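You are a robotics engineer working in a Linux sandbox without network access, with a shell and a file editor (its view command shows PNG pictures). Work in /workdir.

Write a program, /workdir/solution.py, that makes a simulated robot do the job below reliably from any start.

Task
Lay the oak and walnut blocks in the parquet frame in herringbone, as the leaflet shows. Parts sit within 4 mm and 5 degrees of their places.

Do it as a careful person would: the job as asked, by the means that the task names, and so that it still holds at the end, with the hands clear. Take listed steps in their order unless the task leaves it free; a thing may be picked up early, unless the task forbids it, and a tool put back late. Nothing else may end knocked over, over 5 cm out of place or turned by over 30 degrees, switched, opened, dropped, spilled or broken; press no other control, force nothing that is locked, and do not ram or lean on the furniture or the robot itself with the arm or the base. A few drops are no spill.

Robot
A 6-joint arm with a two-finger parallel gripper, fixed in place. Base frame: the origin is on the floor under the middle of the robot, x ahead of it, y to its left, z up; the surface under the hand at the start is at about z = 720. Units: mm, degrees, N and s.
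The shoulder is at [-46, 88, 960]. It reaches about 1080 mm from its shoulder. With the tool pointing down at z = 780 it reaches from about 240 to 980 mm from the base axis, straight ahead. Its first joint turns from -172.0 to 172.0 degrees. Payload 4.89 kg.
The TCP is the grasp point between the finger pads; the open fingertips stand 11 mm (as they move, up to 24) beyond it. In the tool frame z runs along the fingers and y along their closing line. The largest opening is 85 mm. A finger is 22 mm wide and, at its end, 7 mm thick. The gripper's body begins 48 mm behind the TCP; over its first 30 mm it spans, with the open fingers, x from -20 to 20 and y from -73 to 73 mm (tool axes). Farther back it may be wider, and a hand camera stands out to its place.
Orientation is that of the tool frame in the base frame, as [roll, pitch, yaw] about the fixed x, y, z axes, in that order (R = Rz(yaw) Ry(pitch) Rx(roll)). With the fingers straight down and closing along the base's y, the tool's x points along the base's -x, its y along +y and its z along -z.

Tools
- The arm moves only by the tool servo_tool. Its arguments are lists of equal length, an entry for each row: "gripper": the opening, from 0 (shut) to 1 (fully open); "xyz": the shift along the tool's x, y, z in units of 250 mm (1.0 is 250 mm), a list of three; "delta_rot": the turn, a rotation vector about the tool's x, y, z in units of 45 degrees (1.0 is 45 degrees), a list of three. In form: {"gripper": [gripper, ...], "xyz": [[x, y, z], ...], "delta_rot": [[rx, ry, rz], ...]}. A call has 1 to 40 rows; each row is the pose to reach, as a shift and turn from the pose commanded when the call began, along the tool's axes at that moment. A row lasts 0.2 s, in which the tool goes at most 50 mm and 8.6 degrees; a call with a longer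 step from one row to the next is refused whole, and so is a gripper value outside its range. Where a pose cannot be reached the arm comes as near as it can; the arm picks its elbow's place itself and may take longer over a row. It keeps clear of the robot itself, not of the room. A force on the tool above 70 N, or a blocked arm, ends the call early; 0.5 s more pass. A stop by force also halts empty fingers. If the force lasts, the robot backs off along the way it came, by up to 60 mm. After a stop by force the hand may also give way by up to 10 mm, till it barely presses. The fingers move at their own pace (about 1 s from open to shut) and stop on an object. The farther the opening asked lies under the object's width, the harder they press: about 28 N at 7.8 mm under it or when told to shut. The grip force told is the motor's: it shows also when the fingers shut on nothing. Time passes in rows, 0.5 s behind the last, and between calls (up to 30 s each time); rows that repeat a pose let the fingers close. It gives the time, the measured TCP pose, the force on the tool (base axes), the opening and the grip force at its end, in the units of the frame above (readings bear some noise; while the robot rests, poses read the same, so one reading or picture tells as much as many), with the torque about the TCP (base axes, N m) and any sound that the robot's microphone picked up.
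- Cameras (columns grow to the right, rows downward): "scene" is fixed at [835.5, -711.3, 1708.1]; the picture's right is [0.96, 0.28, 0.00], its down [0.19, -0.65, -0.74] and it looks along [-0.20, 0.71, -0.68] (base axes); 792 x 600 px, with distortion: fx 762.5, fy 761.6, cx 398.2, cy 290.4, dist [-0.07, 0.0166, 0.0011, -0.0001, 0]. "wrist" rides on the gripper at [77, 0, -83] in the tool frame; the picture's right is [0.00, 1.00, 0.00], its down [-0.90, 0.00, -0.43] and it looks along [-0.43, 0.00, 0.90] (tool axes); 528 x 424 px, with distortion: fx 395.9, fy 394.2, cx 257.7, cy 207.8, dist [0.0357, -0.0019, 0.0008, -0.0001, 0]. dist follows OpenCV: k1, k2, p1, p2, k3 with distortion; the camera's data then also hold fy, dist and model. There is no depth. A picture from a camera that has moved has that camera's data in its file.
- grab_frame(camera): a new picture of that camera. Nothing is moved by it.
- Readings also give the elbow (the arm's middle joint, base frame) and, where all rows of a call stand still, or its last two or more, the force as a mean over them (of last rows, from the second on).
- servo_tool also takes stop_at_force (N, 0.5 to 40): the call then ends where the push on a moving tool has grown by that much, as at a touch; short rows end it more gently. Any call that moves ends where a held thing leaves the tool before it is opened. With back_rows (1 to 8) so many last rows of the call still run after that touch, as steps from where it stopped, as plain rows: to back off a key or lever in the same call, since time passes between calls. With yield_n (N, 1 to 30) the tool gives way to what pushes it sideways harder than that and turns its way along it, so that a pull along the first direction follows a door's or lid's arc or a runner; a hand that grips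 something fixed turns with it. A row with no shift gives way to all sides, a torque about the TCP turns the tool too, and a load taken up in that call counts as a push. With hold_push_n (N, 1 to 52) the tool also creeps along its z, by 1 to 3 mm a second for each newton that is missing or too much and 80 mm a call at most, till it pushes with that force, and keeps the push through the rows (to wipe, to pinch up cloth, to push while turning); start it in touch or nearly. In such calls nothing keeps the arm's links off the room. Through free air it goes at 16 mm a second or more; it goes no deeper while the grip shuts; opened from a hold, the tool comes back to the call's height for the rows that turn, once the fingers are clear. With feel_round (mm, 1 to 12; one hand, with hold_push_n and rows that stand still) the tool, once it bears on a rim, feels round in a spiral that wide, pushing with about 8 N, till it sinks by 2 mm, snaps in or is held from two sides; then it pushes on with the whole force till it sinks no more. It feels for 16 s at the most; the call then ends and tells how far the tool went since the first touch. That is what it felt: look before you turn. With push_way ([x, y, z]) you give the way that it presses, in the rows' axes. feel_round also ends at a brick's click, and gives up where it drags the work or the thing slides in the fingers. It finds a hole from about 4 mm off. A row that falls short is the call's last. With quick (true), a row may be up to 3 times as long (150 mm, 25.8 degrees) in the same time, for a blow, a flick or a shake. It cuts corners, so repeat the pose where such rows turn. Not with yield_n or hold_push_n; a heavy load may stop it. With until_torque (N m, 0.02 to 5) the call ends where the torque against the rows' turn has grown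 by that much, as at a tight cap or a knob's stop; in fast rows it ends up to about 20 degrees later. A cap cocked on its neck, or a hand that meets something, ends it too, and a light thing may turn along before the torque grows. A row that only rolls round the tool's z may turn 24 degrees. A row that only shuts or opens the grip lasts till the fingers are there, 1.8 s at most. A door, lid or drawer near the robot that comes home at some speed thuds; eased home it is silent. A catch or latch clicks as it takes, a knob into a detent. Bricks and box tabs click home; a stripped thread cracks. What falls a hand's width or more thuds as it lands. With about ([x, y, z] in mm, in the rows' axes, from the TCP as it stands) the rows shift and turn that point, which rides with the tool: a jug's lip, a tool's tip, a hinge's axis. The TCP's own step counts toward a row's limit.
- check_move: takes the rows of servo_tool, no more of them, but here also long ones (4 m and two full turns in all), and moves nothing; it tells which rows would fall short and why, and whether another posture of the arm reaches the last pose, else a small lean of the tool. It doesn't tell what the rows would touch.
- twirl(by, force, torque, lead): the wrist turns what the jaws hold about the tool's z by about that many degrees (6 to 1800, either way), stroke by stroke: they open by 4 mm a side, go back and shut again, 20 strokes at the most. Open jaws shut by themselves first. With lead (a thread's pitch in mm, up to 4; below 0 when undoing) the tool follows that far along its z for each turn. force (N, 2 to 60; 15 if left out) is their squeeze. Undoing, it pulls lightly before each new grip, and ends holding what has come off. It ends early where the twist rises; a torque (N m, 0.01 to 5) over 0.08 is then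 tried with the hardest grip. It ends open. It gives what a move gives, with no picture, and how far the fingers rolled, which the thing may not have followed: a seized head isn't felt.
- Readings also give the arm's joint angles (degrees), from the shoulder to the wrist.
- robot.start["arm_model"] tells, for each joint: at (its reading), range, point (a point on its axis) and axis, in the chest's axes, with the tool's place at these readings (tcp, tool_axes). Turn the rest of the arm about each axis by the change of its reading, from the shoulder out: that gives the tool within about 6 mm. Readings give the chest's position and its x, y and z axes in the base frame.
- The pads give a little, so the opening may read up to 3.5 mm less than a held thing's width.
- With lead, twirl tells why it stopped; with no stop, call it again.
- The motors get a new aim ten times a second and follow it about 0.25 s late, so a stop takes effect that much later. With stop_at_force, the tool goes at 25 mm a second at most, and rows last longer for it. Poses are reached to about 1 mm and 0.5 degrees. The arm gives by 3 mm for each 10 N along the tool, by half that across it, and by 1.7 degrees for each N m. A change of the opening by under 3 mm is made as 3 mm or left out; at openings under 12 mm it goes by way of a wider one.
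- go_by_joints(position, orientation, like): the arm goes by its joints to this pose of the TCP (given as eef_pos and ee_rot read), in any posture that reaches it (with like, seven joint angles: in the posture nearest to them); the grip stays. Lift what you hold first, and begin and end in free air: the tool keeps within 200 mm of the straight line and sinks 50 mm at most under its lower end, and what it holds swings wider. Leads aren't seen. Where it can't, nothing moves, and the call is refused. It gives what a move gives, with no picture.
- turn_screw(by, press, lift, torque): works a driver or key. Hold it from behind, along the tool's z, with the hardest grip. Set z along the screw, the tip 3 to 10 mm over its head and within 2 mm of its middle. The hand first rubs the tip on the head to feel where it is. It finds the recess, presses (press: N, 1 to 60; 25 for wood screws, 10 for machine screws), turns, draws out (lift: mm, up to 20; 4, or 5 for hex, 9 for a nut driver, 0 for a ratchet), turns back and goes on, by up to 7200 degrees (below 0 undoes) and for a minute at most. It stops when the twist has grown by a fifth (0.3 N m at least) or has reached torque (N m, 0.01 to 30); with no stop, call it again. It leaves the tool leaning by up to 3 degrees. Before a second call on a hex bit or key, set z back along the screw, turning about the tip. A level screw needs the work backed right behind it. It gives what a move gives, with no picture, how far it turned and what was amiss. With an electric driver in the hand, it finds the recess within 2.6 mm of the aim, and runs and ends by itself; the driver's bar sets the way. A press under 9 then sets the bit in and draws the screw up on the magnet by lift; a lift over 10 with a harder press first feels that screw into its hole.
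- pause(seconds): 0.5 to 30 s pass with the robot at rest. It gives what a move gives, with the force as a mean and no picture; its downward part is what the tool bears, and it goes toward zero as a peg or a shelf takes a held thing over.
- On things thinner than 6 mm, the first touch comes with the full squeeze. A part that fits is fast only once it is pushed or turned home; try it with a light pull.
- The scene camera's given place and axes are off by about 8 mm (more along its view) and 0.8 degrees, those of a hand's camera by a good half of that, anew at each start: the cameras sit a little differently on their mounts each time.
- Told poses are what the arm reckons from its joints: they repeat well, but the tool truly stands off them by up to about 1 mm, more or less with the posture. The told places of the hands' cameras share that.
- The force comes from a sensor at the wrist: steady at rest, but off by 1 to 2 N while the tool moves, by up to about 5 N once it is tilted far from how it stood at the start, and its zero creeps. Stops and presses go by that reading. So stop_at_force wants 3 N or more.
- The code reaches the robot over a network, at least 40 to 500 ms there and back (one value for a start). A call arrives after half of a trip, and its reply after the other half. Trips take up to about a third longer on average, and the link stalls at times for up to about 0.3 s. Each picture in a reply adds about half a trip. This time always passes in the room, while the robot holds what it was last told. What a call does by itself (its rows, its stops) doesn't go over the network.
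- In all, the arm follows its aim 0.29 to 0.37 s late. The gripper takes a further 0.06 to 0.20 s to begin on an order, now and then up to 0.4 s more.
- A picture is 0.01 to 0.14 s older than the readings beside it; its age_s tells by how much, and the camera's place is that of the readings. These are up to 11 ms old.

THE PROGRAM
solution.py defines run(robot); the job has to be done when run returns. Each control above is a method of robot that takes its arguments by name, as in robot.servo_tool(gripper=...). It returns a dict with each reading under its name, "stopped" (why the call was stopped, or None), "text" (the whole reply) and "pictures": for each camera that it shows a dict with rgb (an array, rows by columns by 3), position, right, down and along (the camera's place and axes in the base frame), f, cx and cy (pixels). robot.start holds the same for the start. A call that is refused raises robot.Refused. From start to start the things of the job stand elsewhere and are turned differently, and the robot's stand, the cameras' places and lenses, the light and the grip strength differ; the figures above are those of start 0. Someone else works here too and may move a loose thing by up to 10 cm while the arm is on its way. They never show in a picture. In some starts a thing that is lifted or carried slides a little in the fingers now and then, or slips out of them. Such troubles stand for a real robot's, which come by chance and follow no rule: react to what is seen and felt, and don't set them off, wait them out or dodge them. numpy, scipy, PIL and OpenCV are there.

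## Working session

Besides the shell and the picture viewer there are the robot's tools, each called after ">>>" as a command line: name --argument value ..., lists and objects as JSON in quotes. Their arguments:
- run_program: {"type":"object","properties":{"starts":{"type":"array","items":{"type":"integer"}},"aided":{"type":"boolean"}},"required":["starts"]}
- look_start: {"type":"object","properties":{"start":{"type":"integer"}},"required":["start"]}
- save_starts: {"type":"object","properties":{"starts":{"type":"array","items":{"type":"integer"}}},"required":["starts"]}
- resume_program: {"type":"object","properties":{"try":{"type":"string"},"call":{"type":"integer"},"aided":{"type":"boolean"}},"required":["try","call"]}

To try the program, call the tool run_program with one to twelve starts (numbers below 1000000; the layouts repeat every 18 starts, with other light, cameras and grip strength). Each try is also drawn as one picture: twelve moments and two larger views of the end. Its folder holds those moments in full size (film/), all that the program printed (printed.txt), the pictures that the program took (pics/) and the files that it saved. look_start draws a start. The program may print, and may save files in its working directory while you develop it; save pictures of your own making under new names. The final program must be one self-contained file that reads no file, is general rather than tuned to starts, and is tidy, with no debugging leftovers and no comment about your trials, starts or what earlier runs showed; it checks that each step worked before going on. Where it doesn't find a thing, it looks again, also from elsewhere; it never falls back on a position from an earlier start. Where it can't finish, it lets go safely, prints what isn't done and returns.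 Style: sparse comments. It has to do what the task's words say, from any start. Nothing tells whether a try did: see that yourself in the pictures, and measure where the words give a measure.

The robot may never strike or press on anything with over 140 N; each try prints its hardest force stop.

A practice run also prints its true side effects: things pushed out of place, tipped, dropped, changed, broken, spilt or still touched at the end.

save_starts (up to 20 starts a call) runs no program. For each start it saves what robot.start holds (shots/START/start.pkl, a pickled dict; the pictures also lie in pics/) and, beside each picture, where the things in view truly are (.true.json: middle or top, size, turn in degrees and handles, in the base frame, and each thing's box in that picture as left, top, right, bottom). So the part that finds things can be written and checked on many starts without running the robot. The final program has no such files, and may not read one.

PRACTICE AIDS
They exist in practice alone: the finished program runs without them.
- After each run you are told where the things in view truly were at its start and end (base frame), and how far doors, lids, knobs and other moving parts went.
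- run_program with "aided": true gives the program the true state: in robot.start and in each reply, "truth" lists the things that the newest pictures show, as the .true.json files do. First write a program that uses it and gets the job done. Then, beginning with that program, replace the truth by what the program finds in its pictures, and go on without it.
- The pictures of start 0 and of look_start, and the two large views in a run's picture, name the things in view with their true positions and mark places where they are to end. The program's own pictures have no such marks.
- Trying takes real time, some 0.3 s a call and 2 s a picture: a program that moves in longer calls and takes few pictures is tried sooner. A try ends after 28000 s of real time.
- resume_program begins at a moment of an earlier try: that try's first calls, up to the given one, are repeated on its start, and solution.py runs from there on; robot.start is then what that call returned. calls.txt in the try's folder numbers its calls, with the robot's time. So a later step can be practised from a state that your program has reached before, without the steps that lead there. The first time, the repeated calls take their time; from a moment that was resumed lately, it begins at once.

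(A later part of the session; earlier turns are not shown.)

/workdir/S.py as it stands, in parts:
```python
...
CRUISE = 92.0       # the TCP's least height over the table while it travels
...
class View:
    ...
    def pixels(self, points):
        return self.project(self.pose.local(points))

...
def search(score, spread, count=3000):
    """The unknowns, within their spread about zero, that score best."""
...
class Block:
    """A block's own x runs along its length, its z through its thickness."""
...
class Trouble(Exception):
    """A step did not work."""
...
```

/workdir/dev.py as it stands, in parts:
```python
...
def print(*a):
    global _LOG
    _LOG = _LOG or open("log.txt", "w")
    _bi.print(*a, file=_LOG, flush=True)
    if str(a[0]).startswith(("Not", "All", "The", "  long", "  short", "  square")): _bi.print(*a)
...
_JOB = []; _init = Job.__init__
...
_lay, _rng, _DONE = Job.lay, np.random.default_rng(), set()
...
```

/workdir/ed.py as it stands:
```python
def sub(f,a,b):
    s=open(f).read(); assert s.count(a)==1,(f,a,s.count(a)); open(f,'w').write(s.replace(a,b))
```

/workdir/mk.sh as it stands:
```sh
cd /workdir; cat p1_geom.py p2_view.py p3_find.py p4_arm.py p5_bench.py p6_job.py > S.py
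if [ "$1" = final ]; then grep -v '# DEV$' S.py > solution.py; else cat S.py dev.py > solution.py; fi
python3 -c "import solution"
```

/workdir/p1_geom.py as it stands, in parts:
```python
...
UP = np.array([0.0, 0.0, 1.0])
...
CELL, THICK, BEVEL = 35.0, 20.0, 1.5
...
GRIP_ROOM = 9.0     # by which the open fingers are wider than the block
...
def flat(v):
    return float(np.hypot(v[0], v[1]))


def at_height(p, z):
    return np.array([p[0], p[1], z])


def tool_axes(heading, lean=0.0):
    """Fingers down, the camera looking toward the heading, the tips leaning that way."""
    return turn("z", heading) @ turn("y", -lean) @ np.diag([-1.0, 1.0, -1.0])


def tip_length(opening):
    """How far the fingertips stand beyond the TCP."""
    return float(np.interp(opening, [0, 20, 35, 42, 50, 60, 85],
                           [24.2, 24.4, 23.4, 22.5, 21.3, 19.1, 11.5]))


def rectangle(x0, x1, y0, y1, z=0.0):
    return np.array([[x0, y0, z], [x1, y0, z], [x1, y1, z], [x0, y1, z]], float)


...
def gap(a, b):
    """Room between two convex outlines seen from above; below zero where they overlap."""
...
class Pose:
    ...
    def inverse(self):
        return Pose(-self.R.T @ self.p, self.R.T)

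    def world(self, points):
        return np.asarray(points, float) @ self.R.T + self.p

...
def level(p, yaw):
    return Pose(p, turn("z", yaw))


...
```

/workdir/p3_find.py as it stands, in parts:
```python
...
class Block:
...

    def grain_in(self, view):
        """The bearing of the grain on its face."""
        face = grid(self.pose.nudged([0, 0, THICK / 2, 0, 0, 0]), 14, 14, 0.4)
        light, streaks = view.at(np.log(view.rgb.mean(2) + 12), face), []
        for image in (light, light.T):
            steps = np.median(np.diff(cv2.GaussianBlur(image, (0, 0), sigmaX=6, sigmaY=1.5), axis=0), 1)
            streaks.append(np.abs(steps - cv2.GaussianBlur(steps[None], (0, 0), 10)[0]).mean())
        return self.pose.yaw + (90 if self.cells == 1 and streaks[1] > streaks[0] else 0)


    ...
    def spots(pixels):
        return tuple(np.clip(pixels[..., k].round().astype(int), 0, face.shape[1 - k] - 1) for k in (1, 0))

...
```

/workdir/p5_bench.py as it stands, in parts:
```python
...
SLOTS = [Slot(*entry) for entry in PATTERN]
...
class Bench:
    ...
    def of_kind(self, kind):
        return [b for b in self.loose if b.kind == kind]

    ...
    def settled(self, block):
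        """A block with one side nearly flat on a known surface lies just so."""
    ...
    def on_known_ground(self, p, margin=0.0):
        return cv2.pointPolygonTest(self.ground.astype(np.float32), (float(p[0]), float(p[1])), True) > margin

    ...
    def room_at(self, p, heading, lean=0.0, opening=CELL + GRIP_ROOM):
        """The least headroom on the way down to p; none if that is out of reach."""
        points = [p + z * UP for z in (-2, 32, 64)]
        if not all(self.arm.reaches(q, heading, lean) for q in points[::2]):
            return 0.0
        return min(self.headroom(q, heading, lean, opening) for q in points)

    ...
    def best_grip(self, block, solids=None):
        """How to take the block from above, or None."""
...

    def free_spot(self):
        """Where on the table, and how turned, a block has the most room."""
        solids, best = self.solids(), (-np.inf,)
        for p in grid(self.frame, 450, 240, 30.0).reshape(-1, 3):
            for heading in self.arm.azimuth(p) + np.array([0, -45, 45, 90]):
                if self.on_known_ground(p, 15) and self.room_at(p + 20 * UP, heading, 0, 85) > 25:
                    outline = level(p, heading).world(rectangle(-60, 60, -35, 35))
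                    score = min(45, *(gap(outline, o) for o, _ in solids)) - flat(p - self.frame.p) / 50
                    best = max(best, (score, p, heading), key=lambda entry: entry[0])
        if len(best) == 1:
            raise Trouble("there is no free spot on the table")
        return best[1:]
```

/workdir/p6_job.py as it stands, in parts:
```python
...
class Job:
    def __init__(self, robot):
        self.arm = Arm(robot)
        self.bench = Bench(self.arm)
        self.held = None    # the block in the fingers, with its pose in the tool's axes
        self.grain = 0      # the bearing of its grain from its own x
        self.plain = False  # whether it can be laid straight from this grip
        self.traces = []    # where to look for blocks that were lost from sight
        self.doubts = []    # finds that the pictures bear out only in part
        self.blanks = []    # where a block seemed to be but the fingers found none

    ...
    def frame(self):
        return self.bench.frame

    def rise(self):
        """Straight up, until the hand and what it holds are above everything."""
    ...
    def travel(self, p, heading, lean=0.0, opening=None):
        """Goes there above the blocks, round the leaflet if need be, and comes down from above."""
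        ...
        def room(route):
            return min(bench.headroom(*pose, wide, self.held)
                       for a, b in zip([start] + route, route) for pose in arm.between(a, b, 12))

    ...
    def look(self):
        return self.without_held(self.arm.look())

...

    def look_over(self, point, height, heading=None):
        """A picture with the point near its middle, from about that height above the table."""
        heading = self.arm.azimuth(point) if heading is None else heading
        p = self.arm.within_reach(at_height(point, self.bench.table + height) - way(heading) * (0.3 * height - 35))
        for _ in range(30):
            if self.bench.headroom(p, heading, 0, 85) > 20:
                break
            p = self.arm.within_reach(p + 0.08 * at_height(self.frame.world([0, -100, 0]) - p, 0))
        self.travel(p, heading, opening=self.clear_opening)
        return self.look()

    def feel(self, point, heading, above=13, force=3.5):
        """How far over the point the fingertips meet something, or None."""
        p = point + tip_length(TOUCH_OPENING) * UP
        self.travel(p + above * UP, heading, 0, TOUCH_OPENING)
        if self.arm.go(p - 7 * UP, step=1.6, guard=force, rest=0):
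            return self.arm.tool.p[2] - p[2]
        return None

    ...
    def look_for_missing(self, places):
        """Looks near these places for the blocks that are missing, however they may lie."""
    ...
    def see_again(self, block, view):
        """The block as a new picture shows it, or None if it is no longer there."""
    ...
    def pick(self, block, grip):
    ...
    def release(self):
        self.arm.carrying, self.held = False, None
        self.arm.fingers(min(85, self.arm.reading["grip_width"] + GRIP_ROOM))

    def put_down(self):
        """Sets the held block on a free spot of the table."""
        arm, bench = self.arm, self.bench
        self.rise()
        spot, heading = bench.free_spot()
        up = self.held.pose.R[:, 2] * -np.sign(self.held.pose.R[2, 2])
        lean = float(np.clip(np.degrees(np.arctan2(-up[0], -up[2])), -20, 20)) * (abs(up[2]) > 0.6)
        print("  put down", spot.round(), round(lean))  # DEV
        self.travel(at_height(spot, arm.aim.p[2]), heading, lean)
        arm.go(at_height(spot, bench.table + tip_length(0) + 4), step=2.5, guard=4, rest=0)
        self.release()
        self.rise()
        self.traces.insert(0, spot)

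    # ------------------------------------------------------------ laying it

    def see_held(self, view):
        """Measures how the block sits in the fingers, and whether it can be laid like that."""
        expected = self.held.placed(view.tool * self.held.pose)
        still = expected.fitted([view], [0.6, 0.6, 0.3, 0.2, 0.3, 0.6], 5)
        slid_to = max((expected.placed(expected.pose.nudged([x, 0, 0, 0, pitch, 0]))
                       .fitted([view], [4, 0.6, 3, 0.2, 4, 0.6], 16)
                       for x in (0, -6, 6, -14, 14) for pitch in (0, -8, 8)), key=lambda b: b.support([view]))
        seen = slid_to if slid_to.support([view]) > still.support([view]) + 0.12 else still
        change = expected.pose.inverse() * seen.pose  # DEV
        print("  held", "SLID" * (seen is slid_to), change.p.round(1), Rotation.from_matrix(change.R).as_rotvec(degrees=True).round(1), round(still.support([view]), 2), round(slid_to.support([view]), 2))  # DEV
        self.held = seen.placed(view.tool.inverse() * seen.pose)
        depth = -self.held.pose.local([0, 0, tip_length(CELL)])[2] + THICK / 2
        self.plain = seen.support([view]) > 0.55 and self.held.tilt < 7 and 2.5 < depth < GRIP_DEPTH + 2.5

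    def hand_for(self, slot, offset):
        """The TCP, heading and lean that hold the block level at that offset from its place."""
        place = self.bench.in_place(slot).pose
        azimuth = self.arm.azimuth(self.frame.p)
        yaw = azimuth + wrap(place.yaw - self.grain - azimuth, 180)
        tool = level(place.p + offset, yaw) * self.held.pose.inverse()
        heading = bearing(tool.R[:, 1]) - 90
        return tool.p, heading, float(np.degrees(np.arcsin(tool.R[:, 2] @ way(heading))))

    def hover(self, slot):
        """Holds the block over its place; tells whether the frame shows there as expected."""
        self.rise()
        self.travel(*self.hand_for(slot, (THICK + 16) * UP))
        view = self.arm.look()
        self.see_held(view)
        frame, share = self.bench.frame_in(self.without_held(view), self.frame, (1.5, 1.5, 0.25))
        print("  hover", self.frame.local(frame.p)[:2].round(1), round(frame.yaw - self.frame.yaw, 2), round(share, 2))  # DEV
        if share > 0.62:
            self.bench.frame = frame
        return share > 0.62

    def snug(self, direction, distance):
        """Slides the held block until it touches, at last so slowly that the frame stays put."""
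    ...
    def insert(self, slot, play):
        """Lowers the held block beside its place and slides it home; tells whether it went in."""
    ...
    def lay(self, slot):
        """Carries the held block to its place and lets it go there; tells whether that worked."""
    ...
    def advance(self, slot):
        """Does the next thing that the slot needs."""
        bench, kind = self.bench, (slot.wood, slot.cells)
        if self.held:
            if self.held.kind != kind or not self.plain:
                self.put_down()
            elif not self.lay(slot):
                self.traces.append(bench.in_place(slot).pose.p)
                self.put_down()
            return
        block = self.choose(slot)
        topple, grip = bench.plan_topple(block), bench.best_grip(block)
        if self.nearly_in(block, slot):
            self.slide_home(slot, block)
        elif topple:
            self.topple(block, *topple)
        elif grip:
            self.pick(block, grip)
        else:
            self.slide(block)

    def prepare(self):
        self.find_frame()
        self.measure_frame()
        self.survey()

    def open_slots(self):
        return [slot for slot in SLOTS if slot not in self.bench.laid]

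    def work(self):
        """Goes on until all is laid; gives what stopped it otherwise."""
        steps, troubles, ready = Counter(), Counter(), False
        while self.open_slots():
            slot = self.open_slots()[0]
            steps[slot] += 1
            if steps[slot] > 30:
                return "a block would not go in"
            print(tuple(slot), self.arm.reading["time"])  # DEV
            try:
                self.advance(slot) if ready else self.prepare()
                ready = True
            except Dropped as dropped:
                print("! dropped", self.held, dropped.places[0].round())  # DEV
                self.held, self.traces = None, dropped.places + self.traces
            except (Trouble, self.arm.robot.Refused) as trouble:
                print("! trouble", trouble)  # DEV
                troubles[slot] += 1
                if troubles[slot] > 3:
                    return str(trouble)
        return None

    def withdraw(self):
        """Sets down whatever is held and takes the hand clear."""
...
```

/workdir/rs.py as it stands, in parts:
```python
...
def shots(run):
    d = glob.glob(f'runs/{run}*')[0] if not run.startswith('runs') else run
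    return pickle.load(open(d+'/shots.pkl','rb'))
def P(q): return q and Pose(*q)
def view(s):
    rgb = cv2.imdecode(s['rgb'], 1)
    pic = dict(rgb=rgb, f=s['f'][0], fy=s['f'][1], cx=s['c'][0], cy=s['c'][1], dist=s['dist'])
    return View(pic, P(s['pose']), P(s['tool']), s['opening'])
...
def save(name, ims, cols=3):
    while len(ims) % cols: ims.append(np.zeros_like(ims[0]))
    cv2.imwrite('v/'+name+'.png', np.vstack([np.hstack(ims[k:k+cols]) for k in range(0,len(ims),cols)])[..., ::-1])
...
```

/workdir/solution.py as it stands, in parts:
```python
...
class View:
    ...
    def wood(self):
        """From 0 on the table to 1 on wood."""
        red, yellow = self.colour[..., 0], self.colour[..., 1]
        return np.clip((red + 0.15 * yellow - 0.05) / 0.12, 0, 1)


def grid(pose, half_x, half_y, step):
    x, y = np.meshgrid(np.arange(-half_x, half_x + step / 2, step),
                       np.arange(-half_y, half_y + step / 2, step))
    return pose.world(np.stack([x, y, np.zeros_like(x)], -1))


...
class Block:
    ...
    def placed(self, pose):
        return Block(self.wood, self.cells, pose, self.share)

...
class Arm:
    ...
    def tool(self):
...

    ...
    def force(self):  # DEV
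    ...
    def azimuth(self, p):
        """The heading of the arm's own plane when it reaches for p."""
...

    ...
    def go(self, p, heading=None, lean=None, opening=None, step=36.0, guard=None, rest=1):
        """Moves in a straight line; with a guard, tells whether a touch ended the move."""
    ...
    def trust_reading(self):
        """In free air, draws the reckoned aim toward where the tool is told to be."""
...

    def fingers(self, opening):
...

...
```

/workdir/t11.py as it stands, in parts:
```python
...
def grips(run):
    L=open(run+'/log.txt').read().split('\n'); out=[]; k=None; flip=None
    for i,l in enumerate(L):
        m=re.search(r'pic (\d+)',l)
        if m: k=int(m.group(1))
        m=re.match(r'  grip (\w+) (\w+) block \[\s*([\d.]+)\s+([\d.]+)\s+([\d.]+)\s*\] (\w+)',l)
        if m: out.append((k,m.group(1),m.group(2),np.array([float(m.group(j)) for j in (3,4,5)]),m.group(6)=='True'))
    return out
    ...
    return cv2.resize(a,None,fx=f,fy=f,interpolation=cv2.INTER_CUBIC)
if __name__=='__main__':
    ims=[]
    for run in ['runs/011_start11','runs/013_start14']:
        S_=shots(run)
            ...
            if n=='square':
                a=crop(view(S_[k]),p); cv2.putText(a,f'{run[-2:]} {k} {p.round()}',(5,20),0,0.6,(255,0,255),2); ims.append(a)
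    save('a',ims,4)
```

View /workdir/v/a.png

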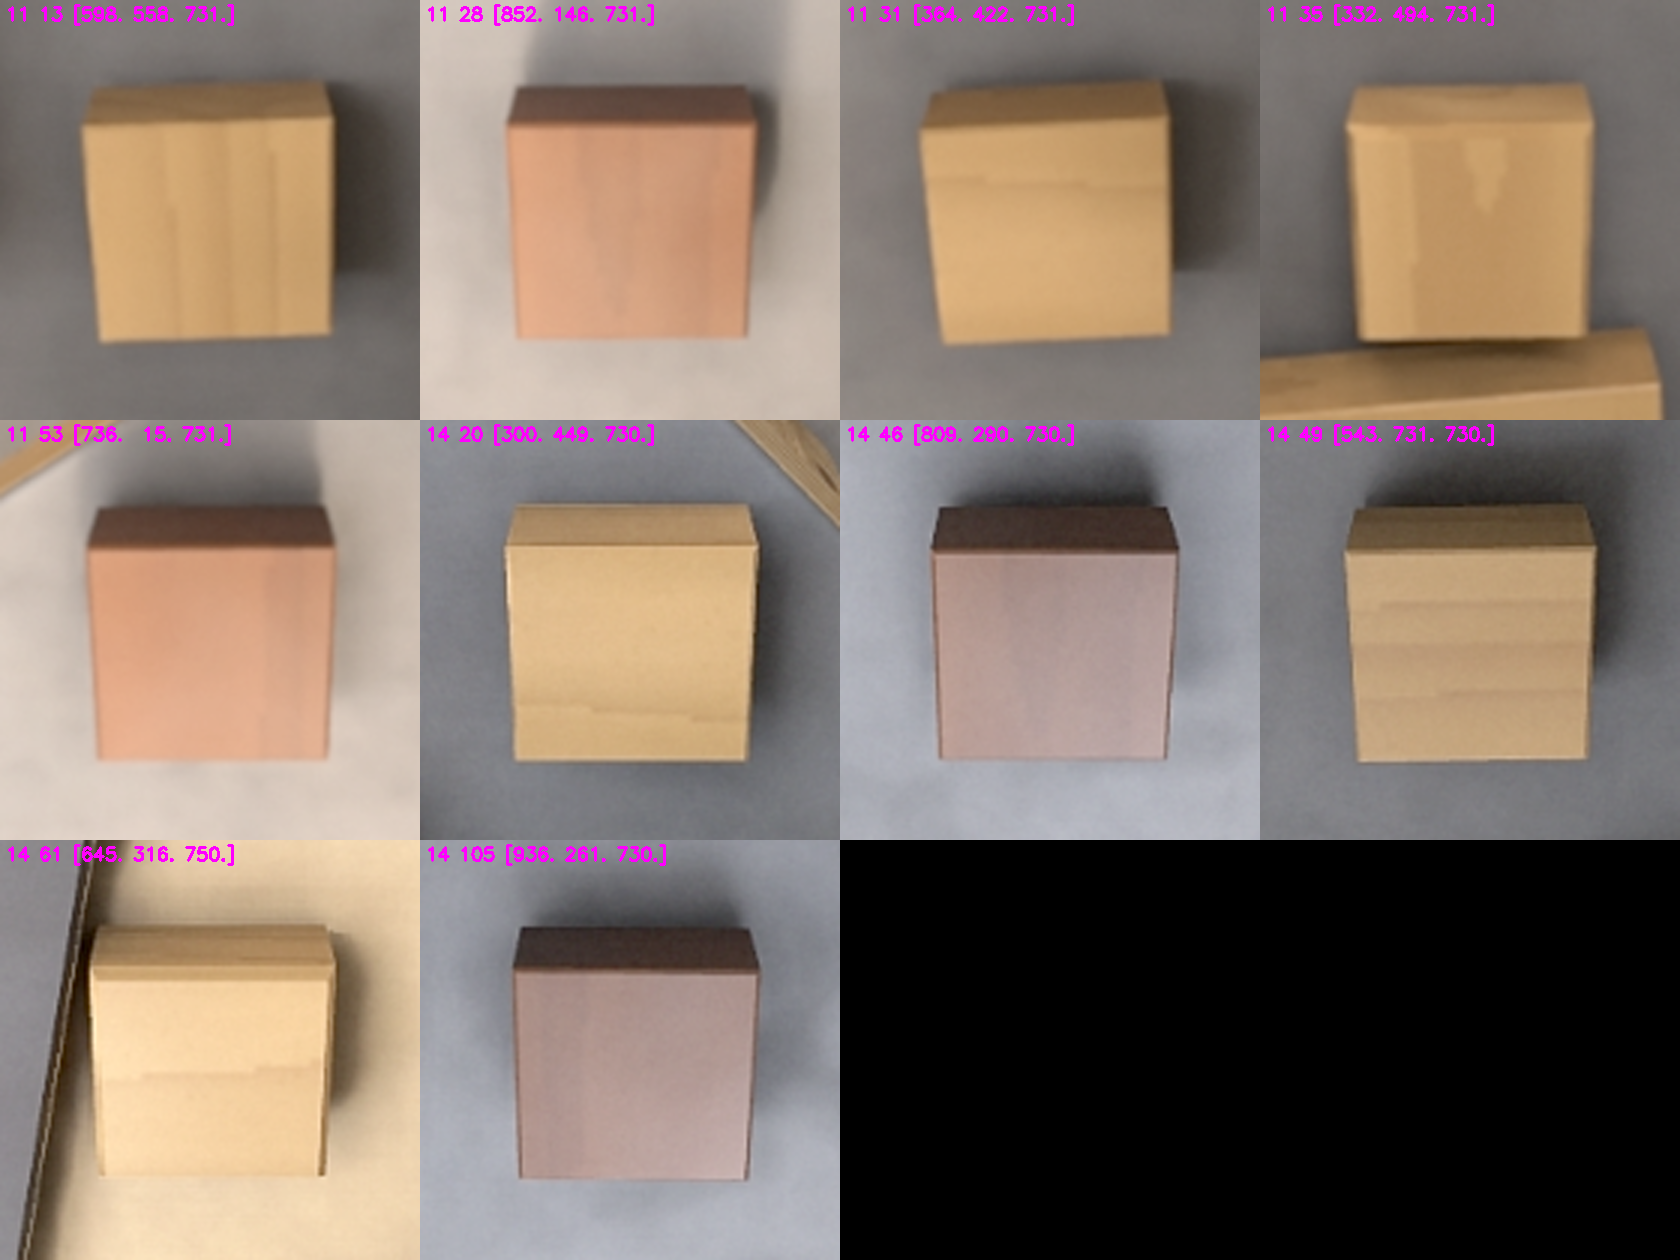

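```bash
cd /workdir
python3 - <<'E'
from ed import sub
sub('p1_geom.py','''PLAYS = ''','''ROLL_LEANS = (40.0, -50.0)  # from one to the other, the hand gives a block a quarter turn
PLAYS = ''')
sub('p5_bench.py','''    def free_spot(self):
        """Where on the table, and how turned, a block has the most room."""
        solids, best = self.solids(), (-np.inf,)
        for p in grid(self.frame, 450, 240, 30.0).reshape(-1, 3):
            for heading in self.arm.azimuth(p) + np.array([0, -45, 45, 90]):
                if self.on_known_ground(p, 15) and self.room_at(p + 20 * UP, heading, 0, 85) > 25:
                    outline = level(p, heading).world(rectangle(-60, 60, -35, 35))
                    score = min(45, *(gap(outline, o) for o, _ in solids)) - flat(p - self.frame.p) / 50
                    best = max(best, (score, p, heading), key=lambda entry: entry[0])
''','''    def free_spot(self, leans=()):
        """Where on the table, and how turned, a block has the most room, and so has the hand at these leans."""
        solids, best = self.solids(), (-np.inf,)
        for p in grid(self.frame, 450, 240, 30.0).reshape(-1, 3):
            for heading in self.arm.azimuth(p) + np.array([0, -45, 45, -90, 90]):
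                if self.on_known_ground(p, 15) and all(self.room_at(p + 15 * UP, heading, lean, 85) > 25 + abs(lean)
                                                       for lean in (0, *leans)):
                    half = 130 if leans else 60
                    outline = level(p, heading).world(rectangle(-half, half, -35, 35))
                    score = min(45, *(gap(outline, o) for o, _ in solids)) - flat(p - self.frame.p) / 50
                    best = max(best, (score, p, heading), key=lambda entry: entry[0])
''')
sub('p6_job.py','''    def put_down(self):
        """Sets the held block on a free spot of the table."""
        arm, bench = self.arm, self.bench
        self.rise()
        spot, heading = bench.free_spot()
''','''    def put_down(self, leans=()):
        """Sets the held block on a free spot of the table; gives that spot and the hand's heading."""
        arm, bench = self.arm, self.bench
        self.rise()
        spot, heading = bench.free_spot(leans)
''')
sub('p6_job.py','''        self.traces.insert(0, spot)

''','''        self.traces.insert(0, spot)
        return spot, heading

    def quarter_turn(self, block, heading):
        """Tips the block over toward the heading, holding it all the way; gives it as it then lies, or None."""
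        arm, table = self.arm, self.bench.table
        first, last = ROLL_LEANS
        clear = table + np.hypot(block.half[0], block.half[2]) + 35

        def tcp(point, lean):
            return point - tool_axes(heading, lean)[:, 2] * (tip_length(CELL) + 2)

        hold = block.pose.p + max(0, block.top[2] - block.pose.p[2] - CELL) * UP
        arm.go(tcp(at_height(hold, max(block.top[2] + 14, table + 50)), first), heading, first, CELL + GRIP_ROOM + 4)
        arm.trust_reading()
        touched = arm.go(tcp(hold, first), step=4, guard=5)
        if not touched:
            arm.fingers(0)
        print("  quarter", touched, arm.reading["grip_width"], arm.force)  # DEV
        if touched or abs(arm.reading["grip_width"] - CELL) > 2:
            arm.fingers(CELL + GRIP_ROOM)
            return None
        self.held, arm.carrying = block.placed(arm.tool.inverse() * block.pose), True
        arm.go(tcp(at_height(hold, clear), first), step=15, rest=0)
        arm.go(tcp(at_height(hold, clear), last), lean=last)
        drop = self.held.placed(arm.tool * self.held.pose).bottom - table
        arm.go(arm.aim.p - (drop - 10) * UP, step=12, rest=0)
        arm.go(arm.aim.p - 16 * UP, step=1.6, guard=3.5, rest=0)
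        block = self.held.placed(arm.tool * self.held.pose)
        print("   set", bool(arm.reading["stopped"]), round(block.bottom - table, 1), round(block.tilt), arm.force)  # DEV
        self.release()
        arm.go(tcp(at_height(hold, max(block.top[2] + 14, table + 50)), last), step=15)
        return self.bench.settled(block)

    def turn_over(self):
        """Sets the held block down and turns it onto its other face."""
        block = self.held
        spot, heading = self.put_down(ROLL_LEANS)
        pose = level(at_height(spot, 0), heading) * Pose(np.zeros(3), tool_axes(0)) * block.pose
        block = block.placed(level(at_height(pose.p, self.bench.table + THICK / 2), heading))
        for _ in range(2):
            block = block and self.quarter_turn(block, heading)
        self.rise()
        self.arm.go(self.arm.aim.p, lean=0)

''')
E
cat > x2.py <<'E'

def profile(job, block):
    arm, bench = job.arm, job.bench
    grip = bench.best_grip(block)
    job.travel(grip.tips + 87 * UP, grip.heading, opening=44)
    block = job.see_again(block, arm.look())
    grip = bench.best_grip(block)
    truth = arm.robot.grab_frame(camera="wrist")["truth"]
    t = min(truth, key=lambda t: flat(np.array(t["centre"]) - block.pose.p))
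    h = job.feel(block.top, grip.heading)
    top = block.top + h * UP
    out = []
    job.travel(top + (tip_length(35) + 8) * UP, grip.heading, opening=44)
    for d in (0, 0.7, 1.4, 2.1, 2.8, 4, 7):
        arm.go(top + (tip_length(35) - d) * UP, opening=42, rest=2)
        a = top[2] + tip_length(35) - arm.tool.p[2]
        arm.fingers(29)
        out.append((round(a, 1), round(top[2] + tip_length(35) - arm.tool.p[2], 1), arm.reading["grip_width"], round(arm.force[2])))
        arm.fingers(42)
    _bi.print(block.wood[0], block.cells, "tilt", t["tilt"], "h", round(h, 1), " ".join("%.1f/%.1f:%.1f(%d)" % o for o in out))
    return block

def _run(robot):
    job = Job(robot); job.prepare()
    arm, bench = job.arm, job.bench
    for kind in (("oak", 3), ("walnut", 1), ("walnut", 2)):
        try:
            block = min([b for b in bench.of_kind(kind) if bench.best_grip(b)], key=lambda b: flat(b.pose.p - job.frame.p))
            block = profile(job, block)
            job.pick(block, bench.best_grip(block))
            job.turn_over()
            spot = job.traces[0]
            job.look_for_missing(job.traces); job.traces = []
            block = min(bench.of_kind(kind), key=lambda b: flat(b.pose.p - spot))
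            profile(job, block)
        except Exception as e:
            _bi.print("EXC", repr(e)); job.held = None
    job.withdraw()
_check = lambda robot: None
E
bash mk.sh && cat x2.py >> solution.py
```

```text
(no output)
```

>>> run_program --starts '[0,7]' --aided true

```text
start 0: the program ran to its end; ended at 213 s after 113 calls; force stops 0; side effects: none; picture: runs/015_start0/film.png
truly, at the start (base frame, mm): short oak block middle [433.0, 412.0, 730.0], turned 143.0 degrees; square oak block middle [320.0, 630.0, 730.0], turned -88.0 degrees; long walnut block middle [747.0, 106.0, 730.0], turned -48.0 degrees; long walnut block middle [830.0, -1.0, 730.0], turned 49.0 degrees; long walnut block middle [762.0, 185.0, 730.0], turned -60.0 degrees; short walnut block middle [710.0, 18.0, 730.0], turned -52.0 degrees; square walnut block middle [981.0, 264.0, 730.0], turned 141.0 degrees; square oak block middle [617.0, 561.0, 730.0], turned 83.0 degrees; short oak block middle [504.0, 621.0, 730.0], turned -116.0 degrees; long oak block middle [261.0, 489.0, 730.0], turned -58.0 degrees; long oak block middle [519.0, 733.0, 730.0], turned -50.0 degrees; long oak block middle [711.0, 437.0, 730.0], turned 129.0 degrees; long oak block middle [529.0, 492.0, 730.0], turned -153.0 degrees; square walnut block middle [828.0, 351.0, 730.0], turned -51.0 degrees; short walnut block middle [928.0, 146.0, 730.0], turned -48.0 degrees; long walnut block middle [821.0, 259.0, 730.0], turned -40.0 degrees
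truly, at the end (base frame, mm): 
EXC Trouble('the arm was stopped: stopped in row 2: the held thing left the tool; the commanded pose is now the measured one')
w 1 tilt 0 h -0.1 -0.2/-0.4:29.1(1) 0.6/-0.2:28.8(2) 1.2/-0.4:29.1(2) 2.1/0.2:29.4(4) 2.7/-0.5:25.7(5) 4.0/3.9:34.7(1) 7.0/6.8:34.7(0)
EXC ValueError('min() iterable argument is empty')
EXC ValueError('min() iterable argument is empty')

start 7: the program ran to its end; ended at 292 s after 170 calls; force stops 0; side effects: none; picture: runs/015_start7/film.png
truly, at the start (base frame, mm): short oak block middle [244.0, 628.0, 730.0], turned 27.0 degrees; square oak block middle [635.0, 596.0, 730.0], turned -87.0 degrees; long walnut block middle [591.0, 166.0, 730.0], turned 140.0 degrees; long walnut block middle [670.0, 266.0, 730.0], turned -46.0 degrees; long walnut block middle [795.0, 433.0, 730.0], turned 113.0 degrees; short walnut block middle [739.0, 101.0, 730.0], turned -167.0 degrees; square walnut block middle [938.0, 395.0, 730.0], turned -160.0 degrees; square oak block middle [169.0, 692.0, 730.0], turned -33.0 degrees; short oak block middle [529.0, 868.0, 730.0], turned 169.0 degrees; long oak block middle [271.0, 772.0, 730.0], turned -167.0 degrees; long oak block middle [345.0, 541.0, 730.0], turned 32.0 degrees; long oak block middle [381.0, 650.0, 730.0], turned -52.0 degrees; long oak block middle [433.0, 698.0, 730.0], turned -38.0 degrees; square walnut block middle [579.0, 265.0, 730.0], turned -26.0 degrees; short walnut block middle [802.0, 218.0, 730.0], turned -7.0 degrees; long walnut block middle [755.0, 348.0, 730.0], turned -23.0 degrees
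truly, at the end (base frame, mm): short oak block middle [244.0, 628.0, 730.0], turned 27.0 degrees; square oak block middle [635.0, 596.0, 730.0], turned -87.0 degrees; long walnut block middle [591.0, 166.0, 730.0], turned 140.0 degrees; long walnut block middle [670.0, 266.0, 730.0], turned -46.0 degrees; long walnut block middle [795.0, 433.0, 730.0], turned 113.0 degrees; short walnut block middle [739.0, 101.0, 730.0], turned -167.0 degrees; square walnut block middle [938.0, 395.0, 730.0], turned -160.0 degrees; square oak block middle [169.0, 692.0, 730.0], turned -33.0 degrees; short oak block middle [529.0, 868.0, 730.0], turned 169.0 degrees; long oak block middle [271.0, 772.0, 730.0], turned -167.0 degrees; long oak block middle [360.0, 502.0, 730.0], turned 46.0 degrees; long oak block middle [381.0, 650.0, 730.0], turned -52.0 degrees; long oak block middle [433.0, 699.0, 730.0], turned -38.0 degrees; square walnut block middle [582.0, 269.0, 730.0], turned -26.0 degrees; short walnut block middle [468.0, 737.0, 730.0], turned -38.0 degrees; long walnut block middle [755.0, 348.0, 730.0], turned -23.0 degrees
o 3 tilt 0 h 0.1 0.4/-0.0:28.8(1) 1.0/-0.0:29.9(2) 1.1/0.4:29.7(3) 1.9/0.1:29.9(3) 1.9/0.4:29.7(5) 4.4/4.1:34.8(0) 7.2/7.1:34.8(0)
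EXC AttributeError("'NoneType' object has no attribute 'tips'")
EXC Trouble('the arm was stopped: stopped in row 2: the held thing left the tool; the commanded pose is now the measured one')
w 2 tilt 0 h -0.1 -0.0/-0.3:29.3(1) 0.8/-0.3:29.7(2) 0.9/-0.3:29.3(3) 1.2/-0.0:29.3(5) 3.1/2.8:34.8(1) 4.0/3.9:34.8(0) 7.0/6.9:34.8(0)
EXC Trouble('the arm was stopped: stopped in row 2: the held thing left the tool; the commanded pose is now the measured one')
```

```bash
cd /workdir && cat runs/015_start0/log.txt | tail -40; cat runs/015_start7/log.txt | tail -40; tail -30 runs/015_start7/calls.txt | cut -c1-200
```

```text
      [pic 0]
  spot [595. 325. 740.] -45 0.95 0.32
      [pic 1]
      [pic 2]
      [pic 3]
      [pic 4]
frame [600.  317.  740.4] -45.15 [ 75.3  -5.5 -80. ] 0.94
      [pic 5]
      [pic 6]
      [pic 7]
      [pic 8]
      [pic 9]
survey 16 [  8. 256. -20.] 0.23 []
      [pic 10]
  again long oak block [ 1.  -0.1 -0. ] 0.98 oak
      [pic 11]
  again square walnut block [1.2 0.1 0. ] 0.98 walnut
      [pic 12]
  again square walnut block [-0.3 -0.7  0. ] 0.98 walnut
  grip square walnut block [829.4 350.8 730.4] True 35.0 False 34.7 [ 0.2  0.4 -0.5]
  put down [389. 615. 740.] 0
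  quarter False 34.7 [-0.89  1.22 -0.68]
   set True 0.4 88 [-0.4 -1.2  2. ]
  quarter False 34.7 [-1.26  0.85 -0.67]
   set True 0.7 1 [-0.1 -1.   2.2]
      [pic 13]
      [pic 14]
      [pic 15]
      [pic 16]
  again square walnut block [-0.  -0.9 -0. ] 0.98 walnut
      [pic 17]
  again short walnut block [-0.4 -0.3  0. ] 0.98 walnut
      [pic 0]
  spot [526. 463. 740.] -45 1.07 0.48
      [pic 1]
      [pic 2]
      [pic 3]
      [pic 4]
frame [529.5 459.  740.3] -45.2 [ 76.   -2.3 -77.6] 0.97
      [pic 5]
      [pic 6]
      [pic 7]
      [pic 8]
      [pic 9]
survey 16 [ 74. 251. -20.] 0.23 []
      [pic 10]
  again long oak block [ 0.3 -0.6  0. ] 0.98 oak
      [pic 11]
  again long oak block [ 0.6 -0.2  0. ] 0.98 oak
  grip long oak block [346.3 541.5 730.3] True 35.0 False 34.8 [ 0.1  0.3 -0.3]
  put down [360. 502. 740.] 0
  quarter True 48.8 [ 2.  -0.7  4. ]
      [pic 12]
      [pic 13]
      [pic 14]
      [pic 15]
  again square walnut block [-0.7 -0.3  0. ] 0.98 walnut
      [pic 16]
  again short walnut block [-0.3  0.   0. ] 0.98 walnut
      [pic 17]
  again short walnut block [-1.3  0.3  0. ] 0.98 walnut
  grip short walnut block [804.  217.7 730.3] True 35.0 False 34.8 [0.4 0.4 0.3]
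  put down [467. 735. 740.] 0
  quarter True 48.4 [3.3 2.2 3.9]
      [pic 18]
      [pic 19]
      [pic 20]
      [pic 21]
  again short walnut block [-0.3 -0.3 -0. ] 0.98 walnut
141 239.9 s servo_tool
142 243.2 s servo_tool
143 243.3 s grab_frame
144 246.4 s servo_tool
145 246.5 s grab_frame
146 251.5 s servo_tool
147 251.5 s grab_frame
148 255.1 s servo_tool
149 255.2 s grab_frame
150 255.4 s grab_frame
151 258.7 s servo_tool
152 260.0 s servo_tool
153 262.9 s servo_tool
154 264.0 s servo_tool
155 265.4 s servo_tool
156 267.2 s servo_tool
157 269.1 s servo_tool
158 270.4 s servo_tool
159 272.3 s servo_tool
160 274.2 s servo_tool
161 275.5 s servo_tool
162 277.4 s servo_tool
163 279.1 s servo_tool
164 280.4 s servo_tool
165 282.1 s servo_tool
166 284.0 s servo_tool
167 285.3 s servo_tool
168 287.0 s servo_tool
169 288.1 s servo_tool
170 291.6 s servo_tool
```

View /workdir/runs/015_start7/film.png

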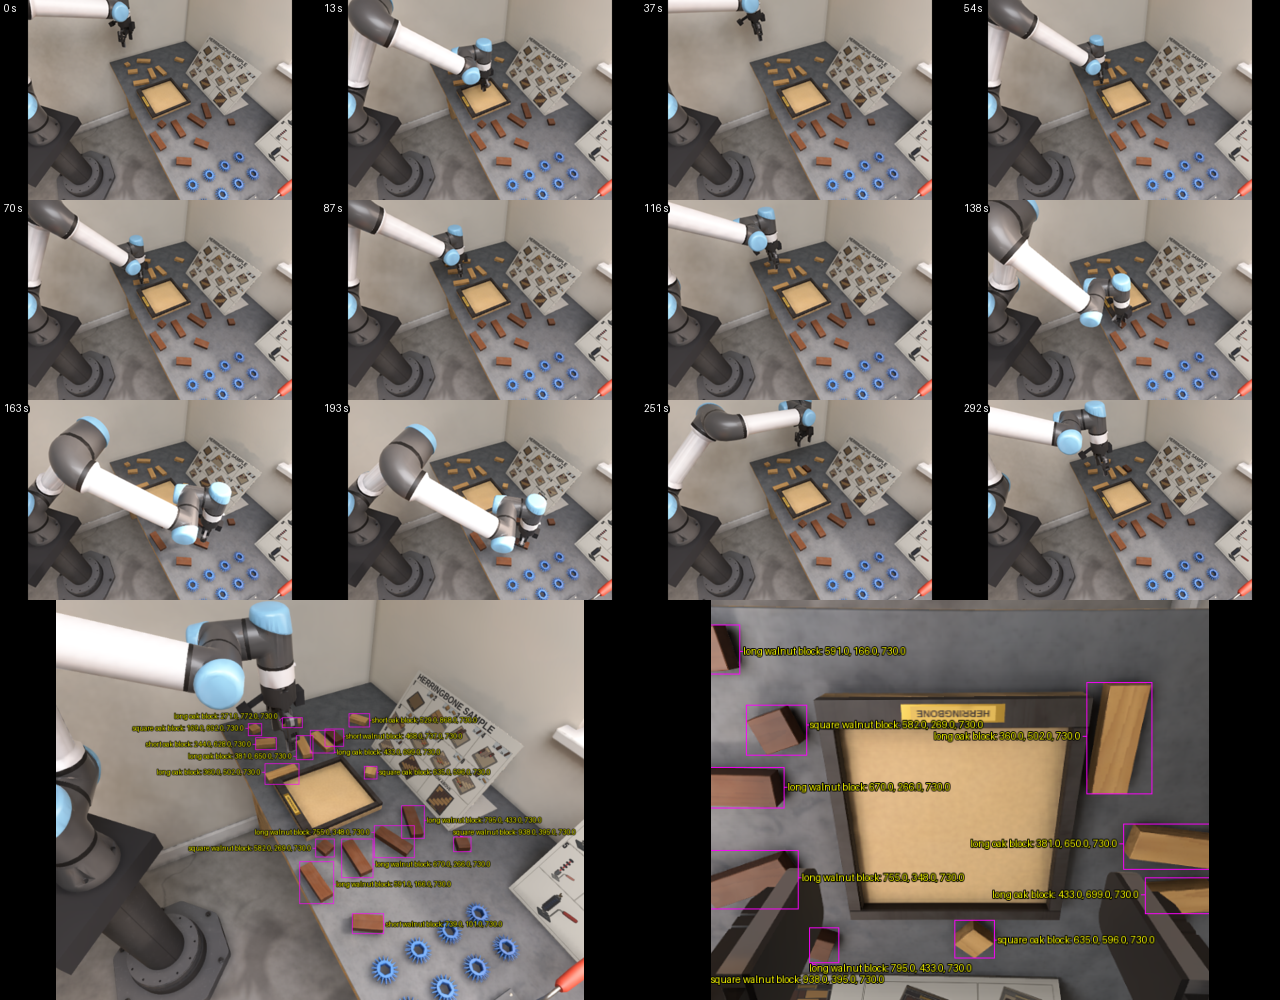

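```bash
cd /workdir && cat > t12.py <<'E'
from rs import *
import re,sys
def helds(run):
    L=open(run+'/log.txt').read().split('\n'); out=[]; k=None
    for l in L:
        m=re.search(r'pic (\d+)',l)
        if m: k=int(m.group(1))
        if l.startswith('  held'): out.append(k)
    return out
if __name__=='__main__':
    ims=[]
    for run,ks in [('runs/011_start11',(14,29,36,54)),('runs/013_start14',(21,47,62,106))]:
        S_=shots(run); print(helds(run))
        for k in ks:
            k=min(helds(run),key=lambda j:abs(j-k)); s=S_[k]; v=view(s)
            b=Block(s['held'][0],s['held'][1],v.tool*P(s['held'][2]))
            c=v.pixels(b.pose.p).round().astype(int)
            a=v.rgb[c[1]-75:c[1]+65,c[0]-70:c[0]+70]; a=(255*(a/255)**0.7).astype('u1')
            a=cv2.resize(a,None,fx=3,fy=3,interpolation=cv2.INTER_CUBIC); cv2.putText(a,f'{run[-2:]} {k}',(5,20),0,0.6,(255,0,255),2); ims.append(a)
    save('a',ims,4)
E
python3 t12.py
```

```text
[11, 14, 17, 20, 23, 26, 29, 36, 39, 42, 45, 48, 51, 54, 57, 62]
[18, 21, 23, 26, 29, 36, 38, 41, 44, 47, 50, 62, 64, 66, 69, 72, 80, 83, 90, 93, 106, 109, 117, 120]
```

View /workdir/v/a.png

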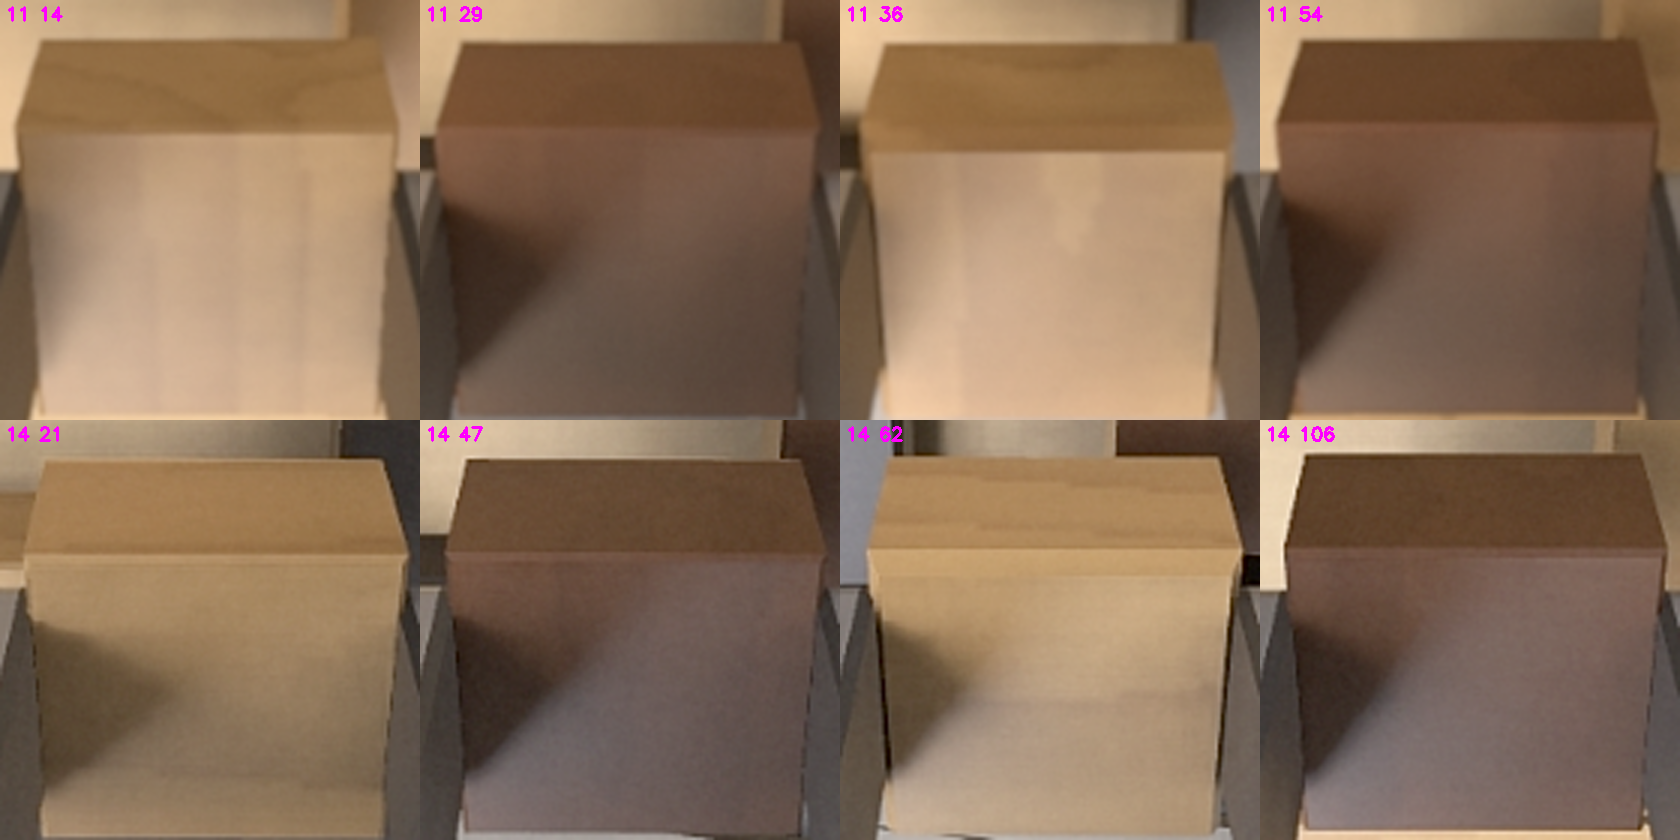

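```bash
cd /workdir
python3 - <<'E'
from ed import sub
sub('p5_bench.py','''        solids, best = self.solids(), (-np.inf,)
        for p in grid(self.frame, 450, 240, 30.0).reshape(-1, 3):
            for heading in self.arm.azimuth(p) + np.array([0, -45, 45, -90, 90]):
                if self.on_known_ground(p, 15) and all(self.room_at(p + 15 * UP, heading, lean, 85) > 25 + abs(lean)
                                                       for lean in (0, *leans)):
                    half = 130 if leans else 60
                    outline = level(p, heading).world(rectangle(-half, half, -35, 35))
                    score = min(45, *(gap(outline, o) for o, _ in solids)) - flat(p - self.frame.p) / 50
                    best = max(best, (score, p, heading), key=lambda entry: entry[0])
        if len(best) == 1:
            raise Trouble("there is no free spot on the table")
        return best[1:]
''','''        solids, spots = self.solids(), []
        for p in grid(self.frame, 460, 240, 20.0).reshape(-1, 3):
            if not self.on_known_ground(p, 5) or gap(level(p, 0).world(rectangle(-20, 20, -20, 20)), solids[0][0]) < 0:
                continue
            for heading in self.arm.azimuth(p) + np.arange(-90, 91, 30):
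                fingers = level(p, heading).world(rectangle(-60, 60, -42, 42))
                hand = level(p, heading).world(rectangle(-130, 130, -55, 55)) if leans else fingers
                room = min(40, *(gap(hand if z > self.table + THICK + 3 else fingers, o) for o, z in solids))
                spots.append((room - flat(p - self.frame.p) / 50, p, heading))
        for _, p, heading in sorted(spots, key=lambda spot: -spot[0]):
            if all(self.room_at(p + 15 * UP, heading, lean, 85) > 25 + abs(lean) for lean in (0, *leans)):
                return p, heading
        raise Trouble("there is no free spot on the table")
''')
sub('p6_job.py','''    def look_over(self, point, height, heading=None):
        """A picture with the point near its middle, from about that height above the table."""
''','''    def go_over(self, point, height, heading=None):
        """To about that height above the table, where the camera has the point near its middle."""
''')
sub('p6_job.py','''        self.travel(p, heading, opening=self.clear_opening)
        return self.look()
''','''        self.travel(p, heading, opening=self.clear_opening)

    def look_over(self, point, height, heading=None):
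        self.go_over(point, height, heading)
        return self.look()
''')
sub('p6_job.py','''    def hand_for(self''','''    def upside_down(self):
        """Turns the held block in the light to see whether the broad bevel of its underside is up."""
        point, views = self.arm.aim.p, []
        for turned in (0, 80, -80):
            self.go_over(point, CRUISE + 10, self.arm.azimuth(point) + turned)
            views.append(self.arm.look())
        self.see_held(views[-1])
        return self.plain and self.held.shows_underside(views)

    def hand_for(self''')
sub('p6_job.py','''            elif not self.lay(slot):
''','''            elif kind in self.fallen and self.upside_down():
                self.turn_over()
            elif not self.lay(slot):
''')
sub('p6_job.py','''                self.held, self.traces = None, dropped.places + self.traces
''','''                self.fallen.add(self.held.kind)
                self.held, self.traces = None, dropped.places + self.traces
''')
sub('p6_job.py','''        self.doubts = []    #''','''        self.fallen = set()  # the kinds of which a block has fallen and may lie upside down
        self.doubts = []    #''')
sub('p3_find.py','''    def grain_in(self, view):''','''    def shows_underside(self, views):
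        return False

    def grain_in(self, view):''')
E
cat >> dev.py <<'E'
FLIP = 0.6
USE_TRUTH = True
_INSP, _FL = [], set()
_under = Block.shows_underside
def _under2(self, views):
    job = _JOB[0]
    r = _under(self, views)
    truth = job.arm.robot.grab_frame(camera="wrist").get("truth")
    t = truth and min(truth, key=lambda t: np.linalg.norm(np.array(t["centre"]) - (job.arm.tool * self.pose).p))
    _INSP.append(dict(n=len(_SHOTS), count=len(views), kind=self.kind, pose=(self.pose.p, self.pose.R), tilt=t and t["tilt"], said=r))
    _pk.dump(_INSP, open("insp.pkl", "wb"))
    print("  underside", r, t and t["tilt"])
    if t and r != (t["tilt"] > 90) and not USE_TRUTH: _bi.print("WRONG side", self, r, len(_SHOTS))
    r = t["tilt"] > 90 if USE_TRUTH else r
    slot = job.open_slots()[0]
    if not r and slot not in _FL and len(job.bench.laid) >= FLIP_FROM:
        _FL.add(slot)
        return _rng.random() < FLIP
    return r
Block.shows_underside = _under2
FLIP_FROM = 3
_prep = Job.prepare
def _prep2(self):
    _prep(self)
    if FLIP: self.fallen |= {(s.wood, s.cells) for s in SLOTS}
Job.prepare = _prep2
E
bash mk.sh
python3 - <<'E'
from rs import *
import time,types
s=shots('runs/015_start7')
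E
```

```text
(no output)
```

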